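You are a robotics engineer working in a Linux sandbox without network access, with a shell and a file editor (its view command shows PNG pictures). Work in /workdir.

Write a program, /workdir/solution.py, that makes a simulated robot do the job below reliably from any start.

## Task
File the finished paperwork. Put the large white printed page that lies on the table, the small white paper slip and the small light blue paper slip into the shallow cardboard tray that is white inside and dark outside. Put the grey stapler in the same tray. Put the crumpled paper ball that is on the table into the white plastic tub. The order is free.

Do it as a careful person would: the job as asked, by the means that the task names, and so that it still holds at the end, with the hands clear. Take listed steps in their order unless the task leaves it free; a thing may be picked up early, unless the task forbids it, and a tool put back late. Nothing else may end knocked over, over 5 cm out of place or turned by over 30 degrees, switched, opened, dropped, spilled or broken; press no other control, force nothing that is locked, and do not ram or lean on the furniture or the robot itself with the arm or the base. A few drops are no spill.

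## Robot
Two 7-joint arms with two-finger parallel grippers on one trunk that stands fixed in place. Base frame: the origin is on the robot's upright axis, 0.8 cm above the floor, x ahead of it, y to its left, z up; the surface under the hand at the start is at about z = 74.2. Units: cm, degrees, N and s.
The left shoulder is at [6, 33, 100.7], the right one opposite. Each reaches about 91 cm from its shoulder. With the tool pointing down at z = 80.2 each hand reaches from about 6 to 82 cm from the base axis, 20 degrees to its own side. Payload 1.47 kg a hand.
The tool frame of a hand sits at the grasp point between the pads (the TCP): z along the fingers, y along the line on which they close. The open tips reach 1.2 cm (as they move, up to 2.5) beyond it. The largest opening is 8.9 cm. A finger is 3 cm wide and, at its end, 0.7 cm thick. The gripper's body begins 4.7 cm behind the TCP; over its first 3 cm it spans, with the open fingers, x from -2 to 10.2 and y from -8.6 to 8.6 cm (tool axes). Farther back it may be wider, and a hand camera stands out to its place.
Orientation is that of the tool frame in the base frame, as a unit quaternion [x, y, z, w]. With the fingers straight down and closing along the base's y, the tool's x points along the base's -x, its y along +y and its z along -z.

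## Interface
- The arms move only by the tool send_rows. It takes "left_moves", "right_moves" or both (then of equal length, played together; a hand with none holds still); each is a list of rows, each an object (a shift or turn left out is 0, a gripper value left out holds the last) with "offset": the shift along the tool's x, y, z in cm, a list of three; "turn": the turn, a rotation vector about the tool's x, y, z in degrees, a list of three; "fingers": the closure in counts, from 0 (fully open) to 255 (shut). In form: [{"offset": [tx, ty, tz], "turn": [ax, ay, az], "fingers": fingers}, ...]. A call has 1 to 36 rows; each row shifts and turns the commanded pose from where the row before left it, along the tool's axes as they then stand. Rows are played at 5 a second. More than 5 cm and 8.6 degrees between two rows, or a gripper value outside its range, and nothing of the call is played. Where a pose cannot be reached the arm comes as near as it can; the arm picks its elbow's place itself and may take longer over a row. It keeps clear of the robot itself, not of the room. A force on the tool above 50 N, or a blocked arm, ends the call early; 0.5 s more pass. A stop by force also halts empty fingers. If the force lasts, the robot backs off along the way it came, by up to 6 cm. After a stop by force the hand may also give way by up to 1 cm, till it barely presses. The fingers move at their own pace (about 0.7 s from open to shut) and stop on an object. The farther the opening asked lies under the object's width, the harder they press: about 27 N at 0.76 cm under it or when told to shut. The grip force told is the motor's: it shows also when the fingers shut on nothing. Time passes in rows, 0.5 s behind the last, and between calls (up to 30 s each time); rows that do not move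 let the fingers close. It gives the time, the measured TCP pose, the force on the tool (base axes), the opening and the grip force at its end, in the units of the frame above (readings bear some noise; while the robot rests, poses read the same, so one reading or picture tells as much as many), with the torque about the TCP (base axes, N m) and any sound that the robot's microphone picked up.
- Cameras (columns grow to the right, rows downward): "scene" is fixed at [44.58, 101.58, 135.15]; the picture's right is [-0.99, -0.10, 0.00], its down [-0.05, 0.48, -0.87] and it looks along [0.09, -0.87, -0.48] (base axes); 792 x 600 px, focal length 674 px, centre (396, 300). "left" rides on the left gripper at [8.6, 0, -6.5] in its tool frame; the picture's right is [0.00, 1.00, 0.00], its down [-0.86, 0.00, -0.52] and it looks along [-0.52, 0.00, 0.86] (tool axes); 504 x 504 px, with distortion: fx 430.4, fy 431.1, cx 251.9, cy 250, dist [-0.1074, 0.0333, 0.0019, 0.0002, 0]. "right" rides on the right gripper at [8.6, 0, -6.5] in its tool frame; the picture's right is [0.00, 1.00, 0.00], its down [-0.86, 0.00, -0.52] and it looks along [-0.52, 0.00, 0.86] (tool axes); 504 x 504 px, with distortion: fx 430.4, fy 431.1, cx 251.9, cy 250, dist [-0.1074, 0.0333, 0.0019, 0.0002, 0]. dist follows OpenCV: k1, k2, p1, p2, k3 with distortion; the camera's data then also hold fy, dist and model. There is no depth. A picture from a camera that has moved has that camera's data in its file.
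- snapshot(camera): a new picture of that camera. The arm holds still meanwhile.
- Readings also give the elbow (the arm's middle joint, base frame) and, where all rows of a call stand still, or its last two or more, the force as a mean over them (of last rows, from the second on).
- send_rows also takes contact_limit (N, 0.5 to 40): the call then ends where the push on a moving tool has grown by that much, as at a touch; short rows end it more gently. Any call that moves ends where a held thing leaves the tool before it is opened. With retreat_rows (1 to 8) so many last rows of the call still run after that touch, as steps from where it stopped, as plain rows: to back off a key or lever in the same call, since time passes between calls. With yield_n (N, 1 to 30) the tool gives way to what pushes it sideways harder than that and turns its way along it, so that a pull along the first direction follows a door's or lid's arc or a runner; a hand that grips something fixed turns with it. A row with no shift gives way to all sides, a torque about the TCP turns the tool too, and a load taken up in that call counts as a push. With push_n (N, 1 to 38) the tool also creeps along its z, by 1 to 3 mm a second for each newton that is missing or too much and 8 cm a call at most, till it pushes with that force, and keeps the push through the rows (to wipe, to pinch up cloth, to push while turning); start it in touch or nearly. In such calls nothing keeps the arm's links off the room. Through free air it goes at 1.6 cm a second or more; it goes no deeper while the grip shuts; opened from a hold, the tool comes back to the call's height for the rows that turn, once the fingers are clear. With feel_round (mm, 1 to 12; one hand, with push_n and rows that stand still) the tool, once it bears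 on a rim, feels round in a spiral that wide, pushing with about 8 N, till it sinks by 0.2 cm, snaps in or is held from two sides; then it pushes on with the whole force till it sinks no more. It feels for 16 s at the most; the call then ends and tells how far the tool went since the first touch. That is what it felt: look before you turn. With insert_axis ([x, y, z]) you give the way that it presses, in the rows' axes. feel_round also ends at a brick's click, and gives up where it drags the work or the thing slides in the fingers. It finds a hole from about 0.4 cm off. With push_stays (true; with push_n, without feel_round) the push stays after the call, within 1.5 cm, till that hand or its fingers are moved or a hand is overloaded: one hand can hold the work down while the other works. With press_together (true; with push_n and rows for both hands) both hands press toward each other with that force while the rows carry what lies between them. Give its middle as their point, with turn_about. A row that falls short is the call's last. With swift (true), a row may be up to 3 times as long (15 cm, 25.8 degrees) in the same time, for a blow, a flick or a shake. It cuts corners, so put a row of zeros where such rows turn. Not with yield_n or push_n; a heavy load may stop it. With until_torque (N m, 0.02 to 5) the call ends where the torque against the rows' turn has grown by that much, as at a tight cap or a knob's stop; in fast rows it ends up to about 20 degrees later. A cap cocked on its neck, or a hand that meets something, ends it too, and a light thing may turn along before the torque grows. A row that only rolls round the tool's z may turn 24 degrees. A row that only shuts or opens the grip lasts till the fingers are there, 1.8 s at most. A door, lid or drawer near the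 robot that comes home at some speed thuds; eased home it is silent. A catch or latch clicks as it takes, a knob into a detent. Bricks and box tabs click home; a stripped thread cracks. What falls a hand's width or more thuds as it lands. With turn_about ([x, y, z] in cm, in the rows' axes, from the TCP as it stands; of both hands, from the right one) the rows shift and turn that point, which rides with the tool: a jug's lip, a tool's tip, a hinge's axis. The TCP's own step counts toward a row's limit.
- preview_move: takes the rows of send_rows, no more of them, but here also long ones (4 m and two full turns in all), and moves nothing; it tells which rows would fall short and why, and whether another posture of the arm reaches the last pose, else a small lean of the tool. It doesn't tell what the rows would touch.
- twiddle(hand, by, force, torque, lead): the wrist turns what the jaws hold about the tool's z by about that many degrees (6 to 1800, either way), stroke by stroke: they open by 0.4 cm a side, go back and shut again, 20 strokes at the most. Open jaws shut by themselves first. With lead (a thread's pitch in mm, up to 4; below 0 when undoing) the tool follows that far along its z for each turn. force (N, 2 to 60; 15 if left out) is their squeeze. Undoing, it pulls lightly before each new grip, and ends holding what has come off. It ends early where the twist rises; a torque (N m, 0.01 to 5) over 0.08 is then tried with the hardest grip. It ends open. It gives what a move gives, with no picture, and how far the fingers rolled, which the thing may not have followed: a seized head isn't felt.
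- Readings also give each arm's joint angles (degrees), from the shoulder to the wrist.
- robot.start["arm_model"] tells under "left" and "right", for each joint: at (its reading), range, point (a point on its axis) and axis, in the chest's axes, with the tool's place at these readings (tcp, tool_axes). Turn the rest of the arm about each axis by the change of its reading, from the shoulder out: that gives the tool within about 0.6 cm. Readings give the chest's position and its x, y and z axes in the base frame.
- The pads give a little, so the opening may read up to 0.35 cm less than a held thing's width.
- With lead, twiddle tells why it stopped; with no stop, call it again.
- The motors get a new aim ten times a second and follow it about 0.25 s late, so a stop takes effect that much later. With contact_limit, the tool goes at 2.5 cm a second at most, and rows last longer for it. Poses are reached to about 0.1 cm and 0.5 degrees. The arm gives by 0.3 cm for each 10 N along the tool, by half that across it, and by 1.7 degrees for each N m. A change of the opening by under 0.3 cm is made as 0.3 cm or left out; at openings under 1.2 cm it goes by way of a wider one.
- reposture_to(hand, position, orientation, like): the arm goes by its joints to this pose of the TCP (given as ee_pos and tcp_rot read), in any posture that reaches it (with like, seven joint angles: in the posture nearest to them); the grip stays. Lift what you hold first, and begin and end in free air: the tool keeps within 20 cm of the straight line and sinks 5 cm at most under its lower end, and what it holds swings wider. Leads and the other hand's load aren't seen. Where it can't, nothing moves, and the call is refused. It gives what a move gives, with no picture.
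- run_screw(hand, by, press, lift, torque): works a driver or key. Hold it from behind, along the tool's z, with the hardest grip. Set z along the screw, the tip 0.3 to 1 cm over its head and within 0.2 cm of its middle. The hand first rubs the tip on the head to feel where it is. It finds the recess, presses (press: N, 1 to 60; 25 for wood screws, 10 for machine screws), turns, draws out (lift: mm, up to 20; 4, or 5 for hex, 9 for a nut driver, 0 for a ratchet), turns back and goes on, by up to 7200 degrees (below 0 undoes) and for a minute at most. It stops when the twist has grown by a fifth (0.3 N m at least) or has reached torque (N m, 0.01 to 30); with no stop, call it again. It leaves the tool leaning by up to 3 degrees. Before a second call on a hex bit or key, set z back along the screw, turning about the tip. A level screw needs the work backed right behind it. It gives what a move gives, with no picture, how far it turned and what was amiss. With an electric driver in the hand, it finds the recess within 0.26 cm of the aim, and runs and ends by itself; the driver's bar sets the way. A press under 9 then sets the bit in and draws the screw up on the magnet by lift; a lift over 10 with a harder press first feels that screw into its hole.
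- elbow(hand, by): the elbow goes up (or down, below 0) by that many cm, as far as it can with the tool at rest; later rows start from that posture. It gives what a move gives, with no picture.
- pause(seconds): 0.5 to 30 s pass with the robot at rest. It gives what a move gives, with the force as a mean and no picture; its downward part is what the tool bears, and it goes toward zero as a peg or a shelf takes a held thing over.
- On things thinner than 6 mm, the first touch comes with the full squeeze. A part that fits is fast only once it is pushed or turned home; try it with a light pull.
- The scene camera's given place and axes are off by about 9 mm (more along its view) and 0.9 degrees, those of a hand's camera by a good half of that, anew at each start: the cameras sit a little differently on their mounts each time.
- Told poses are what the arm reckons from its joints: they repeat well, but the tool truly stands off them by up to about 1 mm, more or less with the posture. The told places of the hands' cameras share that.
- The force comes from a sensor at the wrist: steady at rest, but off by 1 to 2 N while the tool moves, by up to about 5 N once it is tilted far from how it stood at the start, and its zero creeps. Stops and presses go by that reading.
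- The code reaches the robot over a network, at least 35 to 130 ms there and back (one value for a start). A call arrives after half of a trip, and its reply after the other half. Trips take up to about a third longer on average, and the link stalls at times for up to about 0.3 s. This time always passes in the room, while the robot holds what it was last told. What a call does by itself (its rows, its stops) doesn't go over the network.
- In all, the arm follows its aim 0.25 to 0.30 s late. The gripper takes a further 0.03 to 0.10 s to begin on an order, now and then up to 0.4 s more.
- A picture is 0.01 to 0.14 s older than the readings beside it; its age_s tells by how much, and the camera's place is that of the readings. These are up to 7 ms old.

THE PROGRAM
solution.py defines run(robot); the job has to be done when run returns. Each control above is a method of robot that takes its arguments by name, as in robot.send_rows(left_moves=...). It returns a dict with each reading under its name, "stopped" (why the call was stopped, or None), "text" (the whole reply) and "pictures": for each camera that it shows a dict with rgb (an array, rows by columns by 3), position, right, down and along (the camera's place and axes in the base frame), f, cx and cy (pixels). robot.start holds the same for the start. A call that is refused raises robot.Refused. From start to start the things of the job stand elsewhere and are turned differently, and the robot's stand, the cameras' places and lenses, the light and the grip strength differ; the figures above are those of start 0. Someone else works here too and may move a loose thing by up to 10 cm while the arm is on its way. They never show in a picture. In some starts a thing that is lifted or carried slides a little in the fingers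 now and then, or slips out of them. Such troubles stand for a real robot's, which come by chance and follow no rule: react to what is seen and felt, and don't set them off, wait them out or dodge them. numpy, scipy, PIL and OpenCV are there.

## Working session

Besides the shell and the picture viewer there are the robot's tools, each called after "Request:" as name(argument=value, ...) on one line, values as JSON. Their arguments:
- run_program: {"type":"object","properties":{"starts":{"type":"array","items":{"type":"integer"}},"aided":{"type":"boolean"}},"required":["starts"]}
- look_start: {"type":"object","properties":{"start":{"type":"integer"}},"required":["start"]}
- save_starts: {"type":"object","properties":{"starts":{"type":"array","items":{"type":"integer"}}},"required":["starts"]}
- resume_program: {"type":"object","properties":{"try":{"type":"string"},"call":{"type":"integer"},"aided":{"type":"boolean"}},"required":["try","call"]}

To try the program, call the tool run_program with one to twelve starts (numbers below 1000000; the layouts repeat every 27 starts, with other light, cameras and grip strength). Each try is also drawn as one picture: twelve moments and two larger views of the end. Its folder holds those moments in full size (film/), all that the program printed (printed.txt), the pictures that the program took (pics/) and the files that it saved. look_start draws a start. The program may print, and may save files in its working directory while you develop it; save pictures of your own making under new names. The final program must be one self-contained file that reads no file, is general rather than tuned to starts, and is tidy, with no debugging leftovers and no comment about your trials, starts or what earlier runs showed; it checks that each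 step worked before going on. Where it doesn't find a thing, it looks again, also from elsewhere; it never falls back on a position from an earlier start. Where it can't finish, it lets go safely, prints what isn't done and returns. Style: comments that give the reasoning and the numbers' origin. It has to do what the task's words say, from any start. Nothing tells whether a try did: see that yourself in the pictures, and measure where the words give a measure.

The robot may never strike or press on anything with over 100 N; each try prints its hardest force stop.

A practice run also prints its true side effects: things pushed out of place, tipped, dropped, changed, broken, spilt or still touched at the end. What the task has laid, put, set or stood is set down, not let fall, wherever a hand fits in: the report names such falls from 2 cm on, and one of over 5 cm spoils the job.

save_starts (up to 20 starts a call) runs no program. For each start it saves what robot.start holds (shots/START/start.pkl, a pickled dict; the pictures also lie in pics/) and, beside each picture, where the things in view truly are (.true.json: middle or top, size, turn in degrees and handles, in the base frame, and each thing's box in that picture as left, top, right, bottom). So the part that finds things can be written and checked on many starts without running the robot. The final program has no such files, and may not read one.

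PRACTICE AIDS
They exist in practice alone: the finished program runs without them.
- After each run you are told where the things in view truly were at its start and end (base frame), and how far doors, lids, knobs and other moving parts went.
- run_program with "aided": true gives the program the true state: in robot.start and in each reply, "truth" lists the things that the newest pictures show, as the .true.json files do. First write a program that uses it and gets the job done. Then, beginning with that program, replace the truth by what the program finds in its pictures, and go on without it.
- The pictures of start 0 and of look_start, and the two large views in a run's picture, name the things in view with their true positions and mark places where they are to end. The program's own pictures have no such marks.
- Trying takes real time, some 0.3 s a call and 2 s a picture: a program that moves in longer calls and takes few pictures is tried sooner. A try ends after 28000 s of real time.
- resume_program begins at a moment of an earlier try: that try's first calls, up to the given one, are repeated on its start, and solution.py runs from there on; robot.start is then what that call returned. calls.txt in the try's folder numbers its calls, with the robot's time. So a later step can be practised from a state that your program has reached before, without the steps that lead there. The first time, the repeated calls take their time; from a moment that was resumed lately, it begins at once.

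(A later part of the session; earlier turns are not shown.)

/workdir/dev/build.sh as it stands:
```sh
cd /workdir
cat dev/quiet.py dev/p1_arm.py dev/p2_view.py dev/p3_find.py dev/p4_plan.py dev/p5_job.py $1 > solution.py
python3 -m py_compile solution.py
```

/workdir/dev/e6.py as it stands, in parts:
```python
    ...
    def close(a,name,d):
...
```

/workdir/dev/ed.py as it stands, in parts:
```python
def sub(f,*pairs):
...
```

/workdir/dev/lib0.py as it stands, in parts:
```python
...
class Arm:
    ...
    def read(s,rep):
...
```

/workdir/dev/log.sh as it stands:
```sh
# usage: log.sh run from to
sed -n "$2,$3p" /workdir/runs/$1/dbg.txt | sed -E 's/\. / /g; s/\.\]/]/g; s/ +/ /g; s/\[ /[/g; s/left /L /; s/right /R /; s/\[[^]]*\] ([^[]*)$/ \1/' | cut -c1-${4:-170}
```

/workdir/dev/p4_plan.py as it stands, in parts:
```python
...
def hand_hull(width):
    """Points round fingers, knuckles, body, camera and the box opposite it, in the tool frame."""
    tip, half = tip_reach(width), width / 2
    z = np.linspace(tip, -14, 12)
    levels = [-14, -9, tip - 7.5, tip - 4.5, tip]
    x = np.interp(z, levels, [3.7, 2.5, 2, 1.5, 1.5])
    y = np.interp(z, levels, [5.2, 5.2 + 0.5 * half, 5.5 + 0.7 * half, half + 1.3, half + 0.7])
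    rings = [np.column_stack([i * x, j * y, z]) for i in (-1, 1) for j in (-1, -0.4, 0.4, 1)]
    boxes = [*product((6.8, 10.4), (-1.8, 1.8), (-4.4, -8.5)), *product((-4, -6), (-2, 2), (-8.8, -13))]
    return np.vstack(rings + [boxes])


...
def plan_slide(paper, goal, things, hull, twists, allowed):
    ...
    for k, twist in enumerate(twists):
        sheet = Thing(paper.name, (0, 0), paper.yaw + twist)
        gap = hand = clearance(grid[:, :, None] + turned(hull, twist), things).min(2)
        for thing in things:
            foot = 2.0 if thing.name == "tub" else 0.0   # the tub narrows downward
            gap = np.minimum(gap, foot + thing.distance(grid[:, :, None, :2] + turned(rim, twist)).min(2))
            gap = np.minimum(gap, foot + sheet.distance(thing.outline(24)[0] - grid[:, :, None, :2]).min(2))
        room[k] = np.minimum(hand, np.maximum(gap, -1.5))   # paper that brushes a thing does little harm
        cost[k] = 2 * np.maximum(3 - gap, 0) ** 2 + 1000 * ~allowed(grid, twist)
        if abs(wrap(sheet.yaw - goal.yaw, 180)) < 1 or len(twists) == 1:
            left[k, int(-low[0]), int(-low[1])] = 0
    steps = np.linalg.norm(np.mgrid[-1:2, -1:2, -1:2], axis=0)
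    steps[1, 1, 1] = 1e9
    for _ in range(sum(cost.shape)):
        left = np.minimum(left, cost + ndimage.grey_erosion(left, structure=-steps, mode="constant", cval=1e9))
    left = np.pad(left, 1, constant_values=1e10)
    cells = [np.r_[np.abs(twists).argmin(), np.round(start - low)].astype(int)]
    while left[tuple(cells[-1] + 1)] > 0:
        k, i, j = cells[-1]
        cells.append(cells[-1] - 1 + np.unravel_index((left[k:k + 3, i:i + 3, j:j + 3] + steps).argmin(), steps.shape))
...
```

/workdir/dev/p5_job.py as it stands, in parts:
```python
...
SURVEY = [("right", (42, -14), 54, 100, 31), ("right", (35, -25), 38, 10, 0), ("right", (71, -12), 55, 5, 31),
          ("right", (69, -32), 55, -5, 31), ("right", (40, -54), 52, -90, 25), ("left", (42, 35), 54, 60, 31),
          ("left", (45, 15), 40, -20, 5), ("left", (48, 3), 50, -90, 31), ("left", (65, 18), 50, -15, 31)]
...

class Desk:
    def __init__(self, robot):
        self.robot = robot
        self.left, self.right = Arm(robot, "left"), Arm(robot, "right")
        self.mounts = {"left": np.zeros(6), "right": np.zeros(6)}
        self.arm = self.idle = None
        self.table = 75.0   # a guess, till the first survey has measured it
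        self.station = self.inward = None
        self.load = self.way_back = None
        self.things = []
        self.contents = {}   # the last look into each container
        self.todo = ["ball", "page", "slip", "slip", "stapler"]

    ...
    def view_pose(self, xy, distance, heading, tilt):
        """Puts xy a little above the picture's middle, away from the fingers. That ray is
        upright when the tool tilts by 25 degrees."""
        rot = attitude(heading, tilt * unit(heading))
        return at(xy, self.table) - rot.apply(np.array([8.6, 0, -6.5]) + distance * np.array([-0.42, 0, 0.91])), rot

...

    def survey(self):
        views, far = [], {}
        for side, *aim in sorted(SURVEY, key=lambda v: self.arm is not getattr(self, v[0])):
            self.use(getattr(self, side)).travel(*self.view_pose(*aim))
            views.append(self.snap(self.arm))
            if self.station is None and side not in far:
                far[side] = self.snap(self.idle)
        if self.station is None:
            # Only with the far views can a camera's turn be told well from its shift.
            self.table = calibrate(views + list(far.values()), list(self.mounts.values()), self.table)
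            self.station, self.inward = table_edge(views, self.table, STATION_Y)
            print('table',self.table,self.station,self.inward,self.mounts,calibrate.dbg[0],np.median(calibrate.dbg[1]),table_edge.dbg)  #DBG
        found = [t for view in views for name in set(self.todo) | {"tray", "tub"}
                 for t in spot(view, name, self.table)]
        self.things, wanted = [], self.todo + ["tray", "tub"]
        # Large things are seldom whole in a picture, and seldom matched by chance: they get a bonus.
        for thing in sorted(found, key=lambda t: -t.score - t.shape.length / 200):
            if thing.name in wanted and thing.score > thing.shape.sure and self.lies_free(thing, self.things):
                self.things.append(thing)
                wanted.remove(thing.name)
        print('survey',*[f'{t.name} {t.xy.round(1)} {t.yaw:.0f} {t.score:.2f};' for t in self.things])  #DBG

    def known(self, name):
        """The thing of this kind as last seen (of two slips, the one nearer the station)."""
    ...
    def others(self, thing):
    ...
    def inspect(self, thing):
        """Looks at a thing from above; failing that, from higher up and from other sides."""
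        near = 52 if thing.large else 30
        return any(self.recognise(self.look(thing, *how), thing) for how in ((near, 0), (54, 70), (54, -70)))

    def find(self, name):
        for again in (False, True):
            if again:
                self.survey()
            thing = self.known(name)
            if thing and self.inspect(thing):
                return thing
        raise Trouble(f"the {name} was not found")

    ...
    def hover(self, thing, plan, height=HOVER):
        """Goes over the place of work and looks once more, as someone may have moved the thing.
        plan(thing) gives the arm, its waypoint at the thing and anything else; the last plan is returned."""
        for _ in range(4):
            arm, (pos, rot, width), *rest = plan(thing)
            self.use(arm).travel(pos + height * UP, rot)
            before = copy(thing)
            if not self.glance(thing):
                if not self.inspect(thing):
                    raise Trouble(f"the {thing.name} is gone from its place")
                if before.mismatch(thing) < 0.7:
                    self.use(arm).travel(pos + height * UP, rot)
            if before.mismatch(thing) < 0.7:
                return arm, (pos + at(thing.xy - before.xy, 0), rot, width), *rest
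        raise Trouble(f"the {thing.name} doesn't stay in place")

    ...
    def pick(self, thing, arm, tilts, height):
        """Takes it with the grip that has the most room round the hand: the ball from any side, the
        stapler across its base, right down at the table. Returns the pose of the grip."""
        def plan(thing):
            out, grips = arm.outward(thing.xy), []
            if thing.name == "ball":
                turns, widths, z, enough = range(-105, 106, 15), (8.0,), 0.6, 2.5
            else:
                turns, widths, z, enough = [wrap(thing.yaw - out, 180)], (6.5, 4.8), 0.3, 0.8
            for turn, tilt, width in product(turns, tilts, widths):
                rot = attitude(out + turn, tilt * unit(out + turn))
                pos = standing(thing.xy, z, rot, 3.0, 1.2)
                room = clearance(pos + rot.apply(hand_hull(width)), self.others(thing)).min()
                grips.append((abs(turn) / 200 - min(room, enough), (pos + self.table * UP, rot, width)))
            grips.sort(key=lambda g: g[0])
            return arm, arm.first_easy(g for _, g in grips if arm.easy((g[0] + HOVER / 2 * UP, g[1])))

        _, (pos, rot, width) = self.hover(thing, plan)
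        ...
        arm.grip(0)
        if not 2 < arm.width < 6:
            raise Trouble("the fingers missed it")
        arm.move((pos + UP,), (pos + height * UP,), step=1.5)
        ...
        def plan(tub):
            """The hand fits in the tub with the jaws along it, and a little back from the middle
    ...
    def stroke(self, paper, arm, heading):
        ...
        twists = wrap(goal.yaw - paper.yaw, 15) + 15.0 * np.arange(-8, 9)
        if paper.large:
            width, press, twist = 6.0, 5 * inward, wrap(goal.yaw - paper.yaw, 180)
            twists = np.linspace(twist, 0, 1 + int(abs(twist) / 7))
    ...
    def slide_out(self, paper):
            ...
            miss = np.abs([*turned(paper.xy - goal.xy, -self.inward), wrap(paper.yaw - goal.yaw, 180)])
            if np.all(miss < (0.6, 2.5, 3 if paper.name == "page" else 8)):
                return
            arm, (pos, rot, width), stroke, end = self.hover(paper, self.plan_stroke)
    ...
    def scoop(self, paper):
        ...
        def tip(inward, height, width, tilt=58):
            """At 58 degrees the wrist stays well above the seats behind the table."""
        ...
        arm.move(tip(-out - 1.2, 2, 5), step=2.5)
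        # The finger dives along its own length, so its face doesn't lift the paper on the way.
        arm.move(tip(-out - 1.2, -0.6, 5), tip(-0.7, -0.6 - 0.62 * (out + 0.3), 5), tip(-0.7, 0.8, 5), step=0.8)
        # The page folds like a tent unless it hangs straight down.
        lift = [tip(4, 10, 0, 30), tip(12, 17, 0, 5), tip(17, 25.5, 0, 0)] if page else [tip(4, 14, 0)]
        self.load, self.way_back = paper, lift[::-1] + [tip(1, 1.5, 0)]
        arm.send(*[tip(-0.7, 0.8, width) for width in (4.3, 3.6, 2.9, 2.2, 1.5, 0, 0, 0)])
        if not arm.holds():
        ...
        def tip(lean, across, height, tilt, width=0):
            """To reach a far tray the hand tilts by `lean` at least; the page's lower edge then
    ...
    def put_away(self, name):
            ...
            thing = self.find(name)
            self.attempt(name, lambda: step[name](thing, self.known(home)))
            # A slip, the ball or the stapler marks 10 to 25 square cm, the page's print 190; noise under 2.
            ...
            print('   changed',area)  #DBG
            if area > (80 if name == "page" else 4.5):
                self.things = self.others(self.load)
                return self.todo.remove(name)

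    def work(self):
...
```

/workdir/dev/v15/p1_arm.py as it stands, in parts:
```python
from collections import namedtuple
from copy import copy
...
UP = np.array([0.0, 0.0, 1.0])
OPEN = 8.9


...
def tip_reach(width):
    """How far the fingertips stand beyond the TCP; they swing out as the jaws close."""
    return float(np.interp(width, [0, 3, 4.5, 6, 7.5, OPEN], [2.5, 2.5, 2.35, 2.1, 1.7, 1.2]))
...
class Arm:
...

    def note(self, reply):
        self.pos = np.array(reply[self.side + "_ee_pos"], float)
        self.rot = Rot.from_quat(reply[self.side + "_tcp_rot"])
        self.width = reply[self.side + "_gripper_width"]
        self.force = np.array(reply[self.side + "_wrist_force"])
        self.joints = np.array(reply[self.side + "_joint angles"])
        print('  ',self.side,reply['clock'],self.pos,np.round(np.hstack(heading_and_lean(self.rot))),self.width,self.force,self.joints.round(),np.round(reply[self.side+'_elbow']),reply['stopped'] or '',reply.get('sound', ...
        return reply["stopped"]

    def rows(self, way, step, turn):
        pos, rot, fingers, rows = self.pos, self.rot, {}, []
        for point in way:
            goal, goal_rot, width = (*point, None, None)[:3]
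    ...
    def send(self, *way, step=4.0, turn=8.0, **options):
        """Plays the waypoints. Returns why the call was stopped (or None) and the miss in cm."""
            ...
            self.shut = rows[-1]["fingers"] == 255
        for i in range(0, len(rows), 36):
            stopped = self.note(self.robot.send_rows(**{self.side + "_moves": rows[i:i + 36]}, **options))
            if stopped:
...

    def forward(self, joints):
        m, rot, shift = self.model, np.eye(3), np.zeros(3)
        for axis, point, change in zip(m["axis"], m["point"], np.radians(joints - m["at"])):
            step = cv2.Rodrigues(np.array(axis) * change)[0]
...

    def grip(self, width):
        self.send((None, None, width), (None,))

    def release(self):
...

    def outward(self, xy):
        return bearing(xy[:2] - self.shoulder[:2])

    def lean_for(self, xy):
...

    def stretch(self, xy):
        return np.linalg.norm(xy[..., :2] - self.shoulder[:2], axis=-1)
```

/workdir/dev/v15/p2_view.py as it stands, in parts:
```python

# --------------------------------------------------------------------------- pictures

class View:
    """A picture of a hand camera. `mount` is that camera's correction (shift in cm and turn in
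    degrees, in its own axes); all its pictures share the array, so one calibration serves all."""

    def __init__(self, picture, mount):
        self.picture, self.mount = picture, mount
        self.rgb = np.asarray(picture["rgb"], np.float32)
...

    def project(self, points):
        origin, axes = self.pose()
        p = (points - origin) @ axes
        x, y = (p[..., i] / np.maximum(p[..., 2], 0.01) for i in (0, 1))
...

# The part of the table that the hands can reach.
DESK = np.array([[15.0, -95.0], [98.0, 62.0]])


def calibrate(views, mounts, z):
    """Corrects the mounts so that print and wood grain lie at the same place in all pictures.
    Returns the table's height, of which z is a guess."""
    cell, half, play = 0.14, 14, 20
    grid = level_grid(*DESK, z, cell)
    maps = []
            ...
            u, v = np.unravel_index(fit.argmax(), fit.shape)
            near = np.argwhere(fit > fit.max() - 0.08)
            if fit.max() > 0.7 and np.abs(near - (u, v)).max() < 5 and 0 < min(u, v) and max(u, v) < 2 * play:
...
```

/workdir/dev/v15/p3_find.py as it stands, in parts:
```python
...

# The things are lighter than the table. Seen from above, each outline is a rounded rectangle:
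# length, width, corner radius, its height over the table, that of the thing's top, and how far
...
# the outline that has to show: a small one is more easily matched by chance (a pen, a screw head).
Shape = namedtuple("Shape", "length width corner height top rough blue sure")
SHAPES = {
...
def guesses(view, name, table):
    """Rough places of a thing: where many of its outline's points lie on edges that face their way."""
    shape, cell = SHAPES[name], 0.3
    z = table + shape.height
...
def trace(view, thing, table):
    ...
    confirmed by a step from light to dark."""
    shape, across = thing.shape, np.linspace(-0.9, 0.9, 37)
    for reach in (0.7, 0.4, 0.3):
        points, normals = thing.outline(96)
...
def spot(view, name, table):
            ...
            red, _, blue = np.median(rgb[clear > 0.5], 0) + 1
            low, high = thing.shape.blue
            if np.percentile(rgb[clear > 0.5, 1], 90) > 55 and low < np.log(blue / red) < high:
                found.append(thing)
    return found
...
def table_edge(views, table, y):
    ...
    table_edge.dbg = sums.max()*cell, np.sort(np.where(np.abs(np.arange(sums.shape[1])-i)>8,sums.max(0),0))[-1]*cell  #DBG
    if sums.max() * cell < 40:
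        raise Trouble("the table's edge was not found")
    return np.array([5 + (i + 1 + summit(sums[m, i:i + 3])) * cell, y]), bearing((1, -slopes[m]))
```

```bash
cd /workdir && sh dev/log.sh 014_start129 181 215 260; grep -n "Trouble\|=====" runs/013_start129/dbg.txt; cat runs/014_start129/printed.txt | head
```

```text
===== stapler
 R 349.3 [39.31 -51.26 95.28] [-28 22 -12] 8.87 [-0.1 -0.4 0.1] [-38 -34 10 159 11 30 -8]  
 seen stapler 43.93 -53.66 -1.8 0.97
 R 351.2 [43.98 -53.68 90.4 ] [-2 -0 -0] 8.87 [-0.1 0.2 -0.1] [-37 -2 9 131 0 52 -27]  
 seen stapler 44.44 -53.66 -1.7 0.75
 R 352.7 [44.43 -53.64 83.76] [-2 -0 -0] 6.49 [0.1 -0.1 -0.3] [-37 5 8 134 -2 41 -25]  
 R 355.9 [44.46 -53.65 77.46] [-2 -0 -0] 6.49 [-0.2 0.2 0 ] [-36 14 7 136 -4 30 -23]  
 R 357.2 [44.43 -53.65 77.49] [-2 0 -0] 3.2 [0.4 0 0.2] [-36 14 8 136 -3 30 -24]  
 R 359.0 [44.49 -53.71 84.92] [-2 0 0] 3.2 [0.1 0 -1.3] [-36 4 8 134 -0 42 -26]  
 R 360.8 [55.21 -48.12 85 ] [-2 0 -0] 0.0 [-0.5 0 0 ] [-28 17 11 116 -5 47 -12]  stopped in row 6 (right hand): the held thing L the tool; the commanded pose is now the measured one 
Trouble with the stapler: it slipped out of the fingers
 R 362.0 [55.2 -48.1 84.99] [-2 0 -0] 1.6 [-0.5 0.1 0.1] [-28 17 11 116 -5 47 -12]  
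 R 363.8 [55.16 -48.12 90 ] [-2 0 -0] 1.6 [0.1 -0.1 -0.5] [-28 12 12 113 -3 54 -13]  
 R 364.6 [55.17 -48.12 90.56] [-2 0 -0] 1.6 [-0.4 0.3 -0.2] [-28 12 12 113 -3 55 -13]  
 R 367.2 [62.24 -24.2 117.13] [-3 25 -1] 8.84 [0 -0.4 -0.6] [-12 0 23 92 -7 64 16]  
 seen tray 67.46 -24.33 87.6 0.85
 changed 0.216
===== stapler
 R 369.9 [50.5 -46.58 95.07] [-17 24 -7] 8.84 [-0.3 0.3 0 ] [-21 -14 4 144 3 25 -3]  
 seen stapler 49.53 -50.14 176.3 0.66
 seen stapler 61.83 -46.47 177.0 0.5
 seen stapler 55.93 -38.99 88.1 0.49
 R 372.6 [52.05 -52.24 119.16] [53 15 20] 8.84 [0.1 0.2 -0.6] [-18 5 -19 78 27 96 -86]  
 seen stapler 49.9 -50.09 176.1 0.9
 R 375.2 [49.91 -50.09 90.43] [-4 0 0] 8.84 [-0.1 0 0.4] [-10 4 -12 123 2 53 -18]  
 R 376.9 [45.09 -48.18 95.07] [-21 23 -9] 8.84 [-0.2 -0.2 -0.1] [-16 -24 -6 152 -5 26 4]  
 seen stapler 49.75 -50.14 175.8 0.96
 R 378.6 [49.93 -50.08 90.33] [-4 -0 0] 8.84 [0.1 -0.3 -0.1] [-12 5 -10 122 1 54 -18]  
 R 380.0 [49.74 -50.14 83.86] [-4 0 0] 6.43 [0.3 -0.1 -0.1] [-12 11 -10 127 3 43 -20]  
 R 383.2 [49.73 -50.16 77.4 ] [-4 0 0] 6.43 [0 0.1 0 ] [-13 19 -8 129 6 33 -21]  
 R 384.6 [49.72 -50.17 77.43] [-4 0 0] 3.2 [0 -0.7 0.1] [-13 19 -9 129 6 33 -21]  
 R 386.3 [49.78 -50.14 84.84] [-4 0 0] 3.2 [-0.4 0.2 -1.3] [-12 10 -10 126 3 44 -19]  
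 R 388.8 [65.56 -38.04 85.33] [-1 0 -0] 3.2 [0.2 -0.1 -1.3] [-2 31 -4 94 2 55 -5]  
 watch tray 0.86 0.91 -0.71 0.14
 R 393.2 [65.57 -38.29 78.18] [-1 1 -0] 3.2 [-0.7 -0.2 1.9] [-2 37 -3 97 3 46 -5]  
3:===== ball
35:Trouble with the ball: the ball slipped out
39:===== ball
80:Trouble with the ball: the ball was not found
84:===== ball
101:Trouble with the ball: the ball was not found
105:===== page
138:===== slip
181:===== slip
235:===== stapler
248:Trouble with the stapler: the stapler slipped out
252:===== stapler
307:Trouble with the stapler: the stapler was not found
311:===== stapler
346:Trouble with the stapler: the stapler was not found
```

```bash
cd /workdir && sh dev/log.sh 013_start129 24 38 230; for d in runs/009* runs/013* runs/008*; do echo $d $(grep -c Trouble $d/dbg.txt 2>/dev/null) $(grep Trouble $d/dbg.txt 2>/dev/null| head -1); done; tail -25 runs/013_start129/solution.py | head -30
```

```text
 R 62.7 [45.52 17.14 95.31] [52 15 20] 8.87 [-0.3 0.1 0 ] [53 17 -2 107 1 31 -1]  
 seen ball 49.08 21.11 0.0 0.99
 R 68.2 [37.75 -47.92 118.1 ] [-25 -0 -0] 8.87 [0 0.3 -0.4] [18 -25 -30 101 -13 100 13]  
 R 69.9 [37.96 -47.95 118.07] [-25 0 0] 8.87 [-0.5 -0.3 0.1] [-26 -20 1 102 0 98 -0]  
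 L 72.8 [48.98 21.12 90.66] [-15 -0 0] 8.87 [0 0.1 0 ] [2 -0 13 128 -0 53 0]  
 seen ball 48.82 20.78 -0.0 0.85
 L 74.3 [48.75 20.77 84.24] [-15 -0 0] 7.99 [0.1 -0.2 -0.2] [3 6 13 132 -2 42 2]  
 L 77.5 [48.89 20.8 77.78] [-15 -0 0] 7.99 [-0.1 0.1 -0.1] [4 15 12 134 -6 32 5]  
 L 79.4 [48.96 20.77 77.99] [-15 -0 0] 3.4 [-2.6 0.7 5.1] [4 15 12 134 -6 32 5]  
 L 81.8 [48.75 20.83 90.66] [-15 -0 0] 3.37 [0.4 -0.1 -0.4] [3 -0 13 128 0 53 1]  
 L 83.9 [34.4 28.77 90.55] [-5 8 -1] 3.37 [0.1 -0.1 -0.3] [2 -41 8 164 6 49 -1]  
Trouble with the ball: the ball slipped out
 L 85.1 [34.41 28.77 90.55] [-5 8 -1] 4.96 [0 0.1 -0.3] [2 -41 7 164 6 49 -1]  
 L 86.7 [33.74 28.86 95.51] [-5 8 -1] 4.96 [0 0 -0.4] [2 -47 6 159 5 60 -1]  
 L 87.5 [33.74 28.85 95.47] [-5 8 -1] 4.96 [0 -0.1 -0.5] [2 -47 6 159 5 60 -1]  
runs/009_start12 0
runs/009_start13 0
runs/009_start21 0
runs/009_start23 0
runs/009_start26 0
runs/009_start35 0
runs/009_start44 0
runs/009_start5 0
runs/009_start52 0
runs/009_start64 0
runs/009_start69 0
runs/009_start7 0
runs/013_start104 6 Trouble with the ball: the ball slipped out
runs/013_start116 6 Trouble with the ball: the ball slipped out
runs/013_start118 6 Trouble with the ball: the ball slipped out
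runs/013_start121 6 Trouble with the ball: the ball slipped out
runs/013_start123 6 Trouble with the ball: the ball slipped out
runs/013_start129 6 Trouble with the ball: the ball slipped out
runs/008_start27
runs/008_start30
runs/008_start34
runs/008_start47
            arm.send((at(arm.pos, max(arm.pos[2], pos[2] + HOVER)),), step=1.5)
            arm.send(*arm.arc(at(pos, arm.pos[2]), rot, step=2.5, turn=5))
            arm.send((pos,), step=0.5, contact_limit=5)
        arm.grip(arm.width + 1.6)
        arm.send((arm.pos - arm.rot.apply(5 * UP),), step=1)
        arm.send((at(arm.pos, max(arm.pos[2], self.table + HOVER + 3)),))

    def work(self):
        steps = {"ball": self.bin_ball, "page": self.file_page, "slip": self.file_slip, "stapler": self.file_stapler}
        for name in list(self.todo):
            for _ in range(3):
                print('=====',name)  #DBG
                try:
                    thing, box = steps[name]()
                    self.things.remove(thing)
                    self.todo.remove(name)
                    self.find(box.name)
                    break
                except (Trouble, self.robot.Refused) as trouble:
                    print(f"Trouble with the {name}: {trouble}")
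                    self.let_go()


def run(robot):
    Desk(robot).work()
```

```bash
cd /workdir/dev && cat > /tmp/e.py <<'E'
from ed import sub
sub('p1_arm.py',
('from collections import namedtuple','''"""Files the paperwork: page, slips and stapler go into the cardboard tray, the paper ball into the tub.

The hand cameras survey the desk and calibrate themselves on its print and wood grain. Things are
found by their outlines, and looked at once more right before they are touched. Ball and stapler
are picked from above. Paper is slid with two fingertips until it stands out over the table's
edge, and is taken there by its faces. A thing counts as put away only when a picture shows
something new in its container.

Units are cm, degrees and N; places are in the robot's base frame.
"""
from collections import namedtuple'''),
('OPEN = 8.9\n','''OPEN = 8.9                            # the largest opening of the jaws
CAMERA = np.array([8.6, 0.0, -6.5])   # where a hand's camera sits, in the tool frame
'''),
('''    """How far the fingertips stand beyond the TCP; they swing out as the jaws close."""''',
 '''    """How far the fingertips stand beyond the TCP: they swing out from 1.2 to 2.5 cm as the jaws close."""'''),
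('''    def note(self, reply):
''','''    def note(self, reply):
        """Takes over a reply's readings; returns why its call was stopped."""
'''),
('''        self.force = np.array(reply[self.side + "_wrist_force"])
''',''),
('self.width,self.force,','self.width,np.array(reply[self.side+"_wrist_force"]),'),
('''    def rows(self, way, step, turn):
''','''    def rows(self, way, step, turn):
        """Rows of at most `step` cm and `turn` degrees (the robot takes 5 and 8.6), and where they end."""
'''),
('''        for i in range(0, len(rows), 36):
''','''        for i in range(0, len(rows), 36):   # the most that one call takes
'''),
('''    def forward(self, joints):
''','''    def forward(self, joints):
        """The tool's place and axes at these joint angles."""
'''),
('''    def outward(self, xy):
''','''    def outward(self, xy):
        """The direction from the shoulder to a place."""
'''),
('''    def stretch(self, xy):
''','''    def stretch(self, xy):
        """How far places lie from the shoulder, seen from above."""
'''),
('''    def grip(self, width):
        self.send((None, None, width), (None,))
''','''    def grip(self, width):
        self.send((None, None, width), (None,))   # the second row lets the fingers settle
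'''),
)
sub('p2_view.py',
('''
# --------------------------------------------------------------------------- pictures
''','''

# --------------------------------------------------------------------------- pictures

# The corners of the area that the hands can reach.
DESK = np.array([[15.0, -95.0], [98.0, 62.0]])

'''),
('''# The part of the table that the hands can reach.
DESK = np.array([[15.0, -95.0], [98.0, 62.0]])


''',''),
('''    def project(self, points):
''','''    def project(self, points):
        """The pixels of points. The distortion is capped, or points far outside would fold back in."""
'''),
('''    cell, half, play = 0.14, 14, 20
''','''    # A cell is about one pixel of a survey picture. Patches of 4 cm are sought within 2.8 cm,
    # which covers the errors of the mounts and of the guess.
    cell, half, play = 0.14, 14, 20
'''),
('''            near = np.argwhere(fit''','''            # A match has to be the only good one; along a line or the grain there are many.
            near = np.argwhere(fit'''),
)
sub('p3_find.py',
(('# The things are lighter','Shape = namedtuple'),'''# The things are lighter than the table, and from above each outline is a rounded rectangle.
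#   length, width, corner: that rectangle, as measured in rectified pictures
#   height, top: how high the outline and the thing's highest point lie over the table
#   rough: how far the real outline may stray from the rectangle
#   blue: the range of log(blue / red) of its face; it allows for the bluish light and the cameras'
#         colour casts, and keeps out the yellow pad and the ink pad, which are as large as a slip
#   sure: the share of the outline that has to show; small ones are more easily matched by chance
'''),
('''    """Rough places of a thing: where many of its outline's points lie on edges that face their way."""''',
'''    """Rough places of a thing: where many of its outline's points lie on edges that face their way.
    The yaws are tried so densely that a corner is one cell off at most."""'''),
('''    shape, across = thing.shape, np.linspace(-0.9, 0.9, 37)
''','''    shape, across = thing.shape, np.linspace(-0.9, 0.9, 37)   # probes across the outline, 0.05 cm apart
'''),
('''            low, high = thing.shape.blue
''','''            low, high = thing.shape.blue
            # The grey level keeps out black things, whose colour means nothing.
'''),
('''    if sums.max() * cell < 40:
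''','''    if sums.max() * cell < 40:   # of the metre that was searched
'''),
)
sub('p4_plan.py',
('''    """Points round fingers, knuckles, body, camera and the box opposite it, in the tool frame."""''',
'''    """Points round fingers, knuckles, body, camera and the box opposite it, in the tool frame.
    The sizes come from the gripper's data and from pictures of the hand."""'''),
('''        cost[k] = 2 *''','''        # Costs are in cm of detour; they begin where less than 3 cm are free.
        cost[k] = 2 *'''),
('''    steps = np.linalg.norm(''','''    # The cost that is left spreads out from the goal; the way then runs downhill, and is smoothed.
    steps = np.linalg.norm('''),
)
sub('p5_job.py',
('''class Desk:
''','''class Desk:
    """What is known of the desk, and the steps of the job."""

'''),
('''        self.arm = self.idle = None
        self.table = 75.0   # a guess, till the first survey has measured it
        self.station = self.inward = None
        self.load = self.way_back = None
        self.things = []
        self.contents = {}   # the last look into each container
''','''        self.arm, self.idle = self.left, self.right
        self.table = 75.0                   # a desk's usual height, till the first survey has measured it
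        self.station = self.inward = None   # where paper is taken off the edge, and the way onto the table
        self.load = self.way_back = None    # what was last gripped, and how to put it back
        self.things = []                    # what lies on the table
        self.contents = {}                  # the last look into each container
        # The ball goes first, out of the slips' way; the stapler last, on top of the page.
'''),
('''distance * np.array([-0.42, 0, 0.91])), rot''','''distance * np.array([-0.42, 0, 0.91])), rot'''),
('np.array([8.6, 0, -6.5]) + distance','CAMERA + distance'),
('''    def survey(self):
''','''    def survey(self):
        """Looks over the whole desk for the containers and for what is still to be put away."""
'''),
('sorted(SURVEY, key=lambda v: self.arm is not getattr(self, v[0]))','SURVEY'),
('''    def find(self, name):
''','''    def find(self, name):
        """A thing at its present place. If it isn't where it was, the whole desk is searched."""
'''),
('''        near = 52 if thing.large else 30
''','''        near = 52 if thing.large else 30   # as close as leaves a margin of 10 cm round it
'''),
('''        plan(thing) gives the arm, its waypoint at the thing and anything else; the last plan is returned."""''',
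'''        plan(thing) gives the arm, its waypoint at the thing and anything else; the last plan is returned.
        A shift under 0.7 cm is just added to the waypoint, a larger one is planned anew."""'''),
('''        stapler across its base, right down at the table. Returns the pose of the grip."""''',
'''        stapler across its base (3.3 cm), right down at the table, and with a narrower opening where
        it stands close to something. Returns the pose of the grip."""'''),
('''        if not 2 < arm.width < 6:
''','''        if not 2 < arm.width < 6:   # both are about 3.3 cm wide in the grip
'''),
('[tip(4, 14, 0)]','[tip(8, 14, 0)]'),
('''        # The page folds like a tent unless it hangs straight down.
''','''        # Paper is lifted in over the table. The page folds like a tent unless it hangs straight down.
'''),
('''        # The finger dives along its own length, so its face doesn't lift the paper on the way.
''','''        # The finger dives along its own length (tan 32 degrees = 0.62), so its face doesn't lift the
        # paper on the way, and comes up 0.7 cm short of the table's edge.
'''),
('''        arm.send(*[tip(-0.7, 0.8, width) for''','''        # The jaws shut in steps, so that the hand can keep the lower finger in its place.
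        arm.send(*[tip(-0.7, 0.8, width) for'''),
('''            if np.all(miss < (0.6, 2.5, 3 if paper.name == "page" else 8)):
''','''            if np.all(miss < (0.6, 2.5, 3 if paper.large else 8)):   # across the edge, along it, turn
'''),
('''        if paper.large:
            width, press''','''        # `press` is where the fingers go from the paper's middle; it keeps them over the table.
        if paper.large:
            width, press'''),
('step[name](thing, self.known(home)))','step[name](thing, self.known(home) or copy(before)))'),
('''            if area > (80 if name == "page" else 4.5):
                self.things = self.others(self.load)
                return self.todo.remove(name)
''','''            if self.load is thing and area > (80 if name == "page" else 4.5):
                self.things = self.others(thing)
                self.todo.remove(name)
                return
'''),
)
E
python3 - <<'E'
import sys; sys.path.insert(0,'.'); exec(open('/tmp/e.py').read())
E
cat > final.sh <<'E'
cd /workdir
cat dev/p1_arm.py dev/p2_view.py dev/p3_find.py dev/p4_plan.py dev/p5_job.py | grep -v '#DBG' > solution.py
python3 -m py_compile solution.py
E
sh final.sh; cd ..; awk 'length>120' solution.py; python3 -m pyflakes solution.py; python3 -m pycodestyle --max-line-length=120 solution.py; wc solution.py; sh dev/build.sh; cd dev; nproc; (for r in "0 1 2 3 4 5 6" "7 8 9 10 11 12 13" "14 15 16 17 18 19 20" "21 22 23 24 25 26"; do python3 fake.py $r > /tmp/f_${r%% *}.txt 2>&1 & done; wait); cat /tmp/f_*.txt | tr '\n' ';' | cut -c1-3000
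```

```text
 1066  7336 56578 solution.py
2
0 120 1331 8;1 120 1327 8;2 112 1208 7;3 120 1335 7;4 119 1306 7;5 117 1219 7;6 122 1397 5;14 124 1418 8;15 120 1302 8;16 121 1383 7;17 120 1306 9;18 121 1302 7;19 122 1357 7;20 122 1377 5;21 120 1314 8;22 120 1327 8;23 112 1174 7;24 122 1363 8;25 113 1206 7;26 121 1328 7;7 119 1334 8;8 122 1415 8;9 120 1348 7;10 121 1376 8;11 119 1316 7;12 120 1349 7;13 123 1378 6;
python3.13: No module named pyflakes
python3.13: No module named pycodestyle
```

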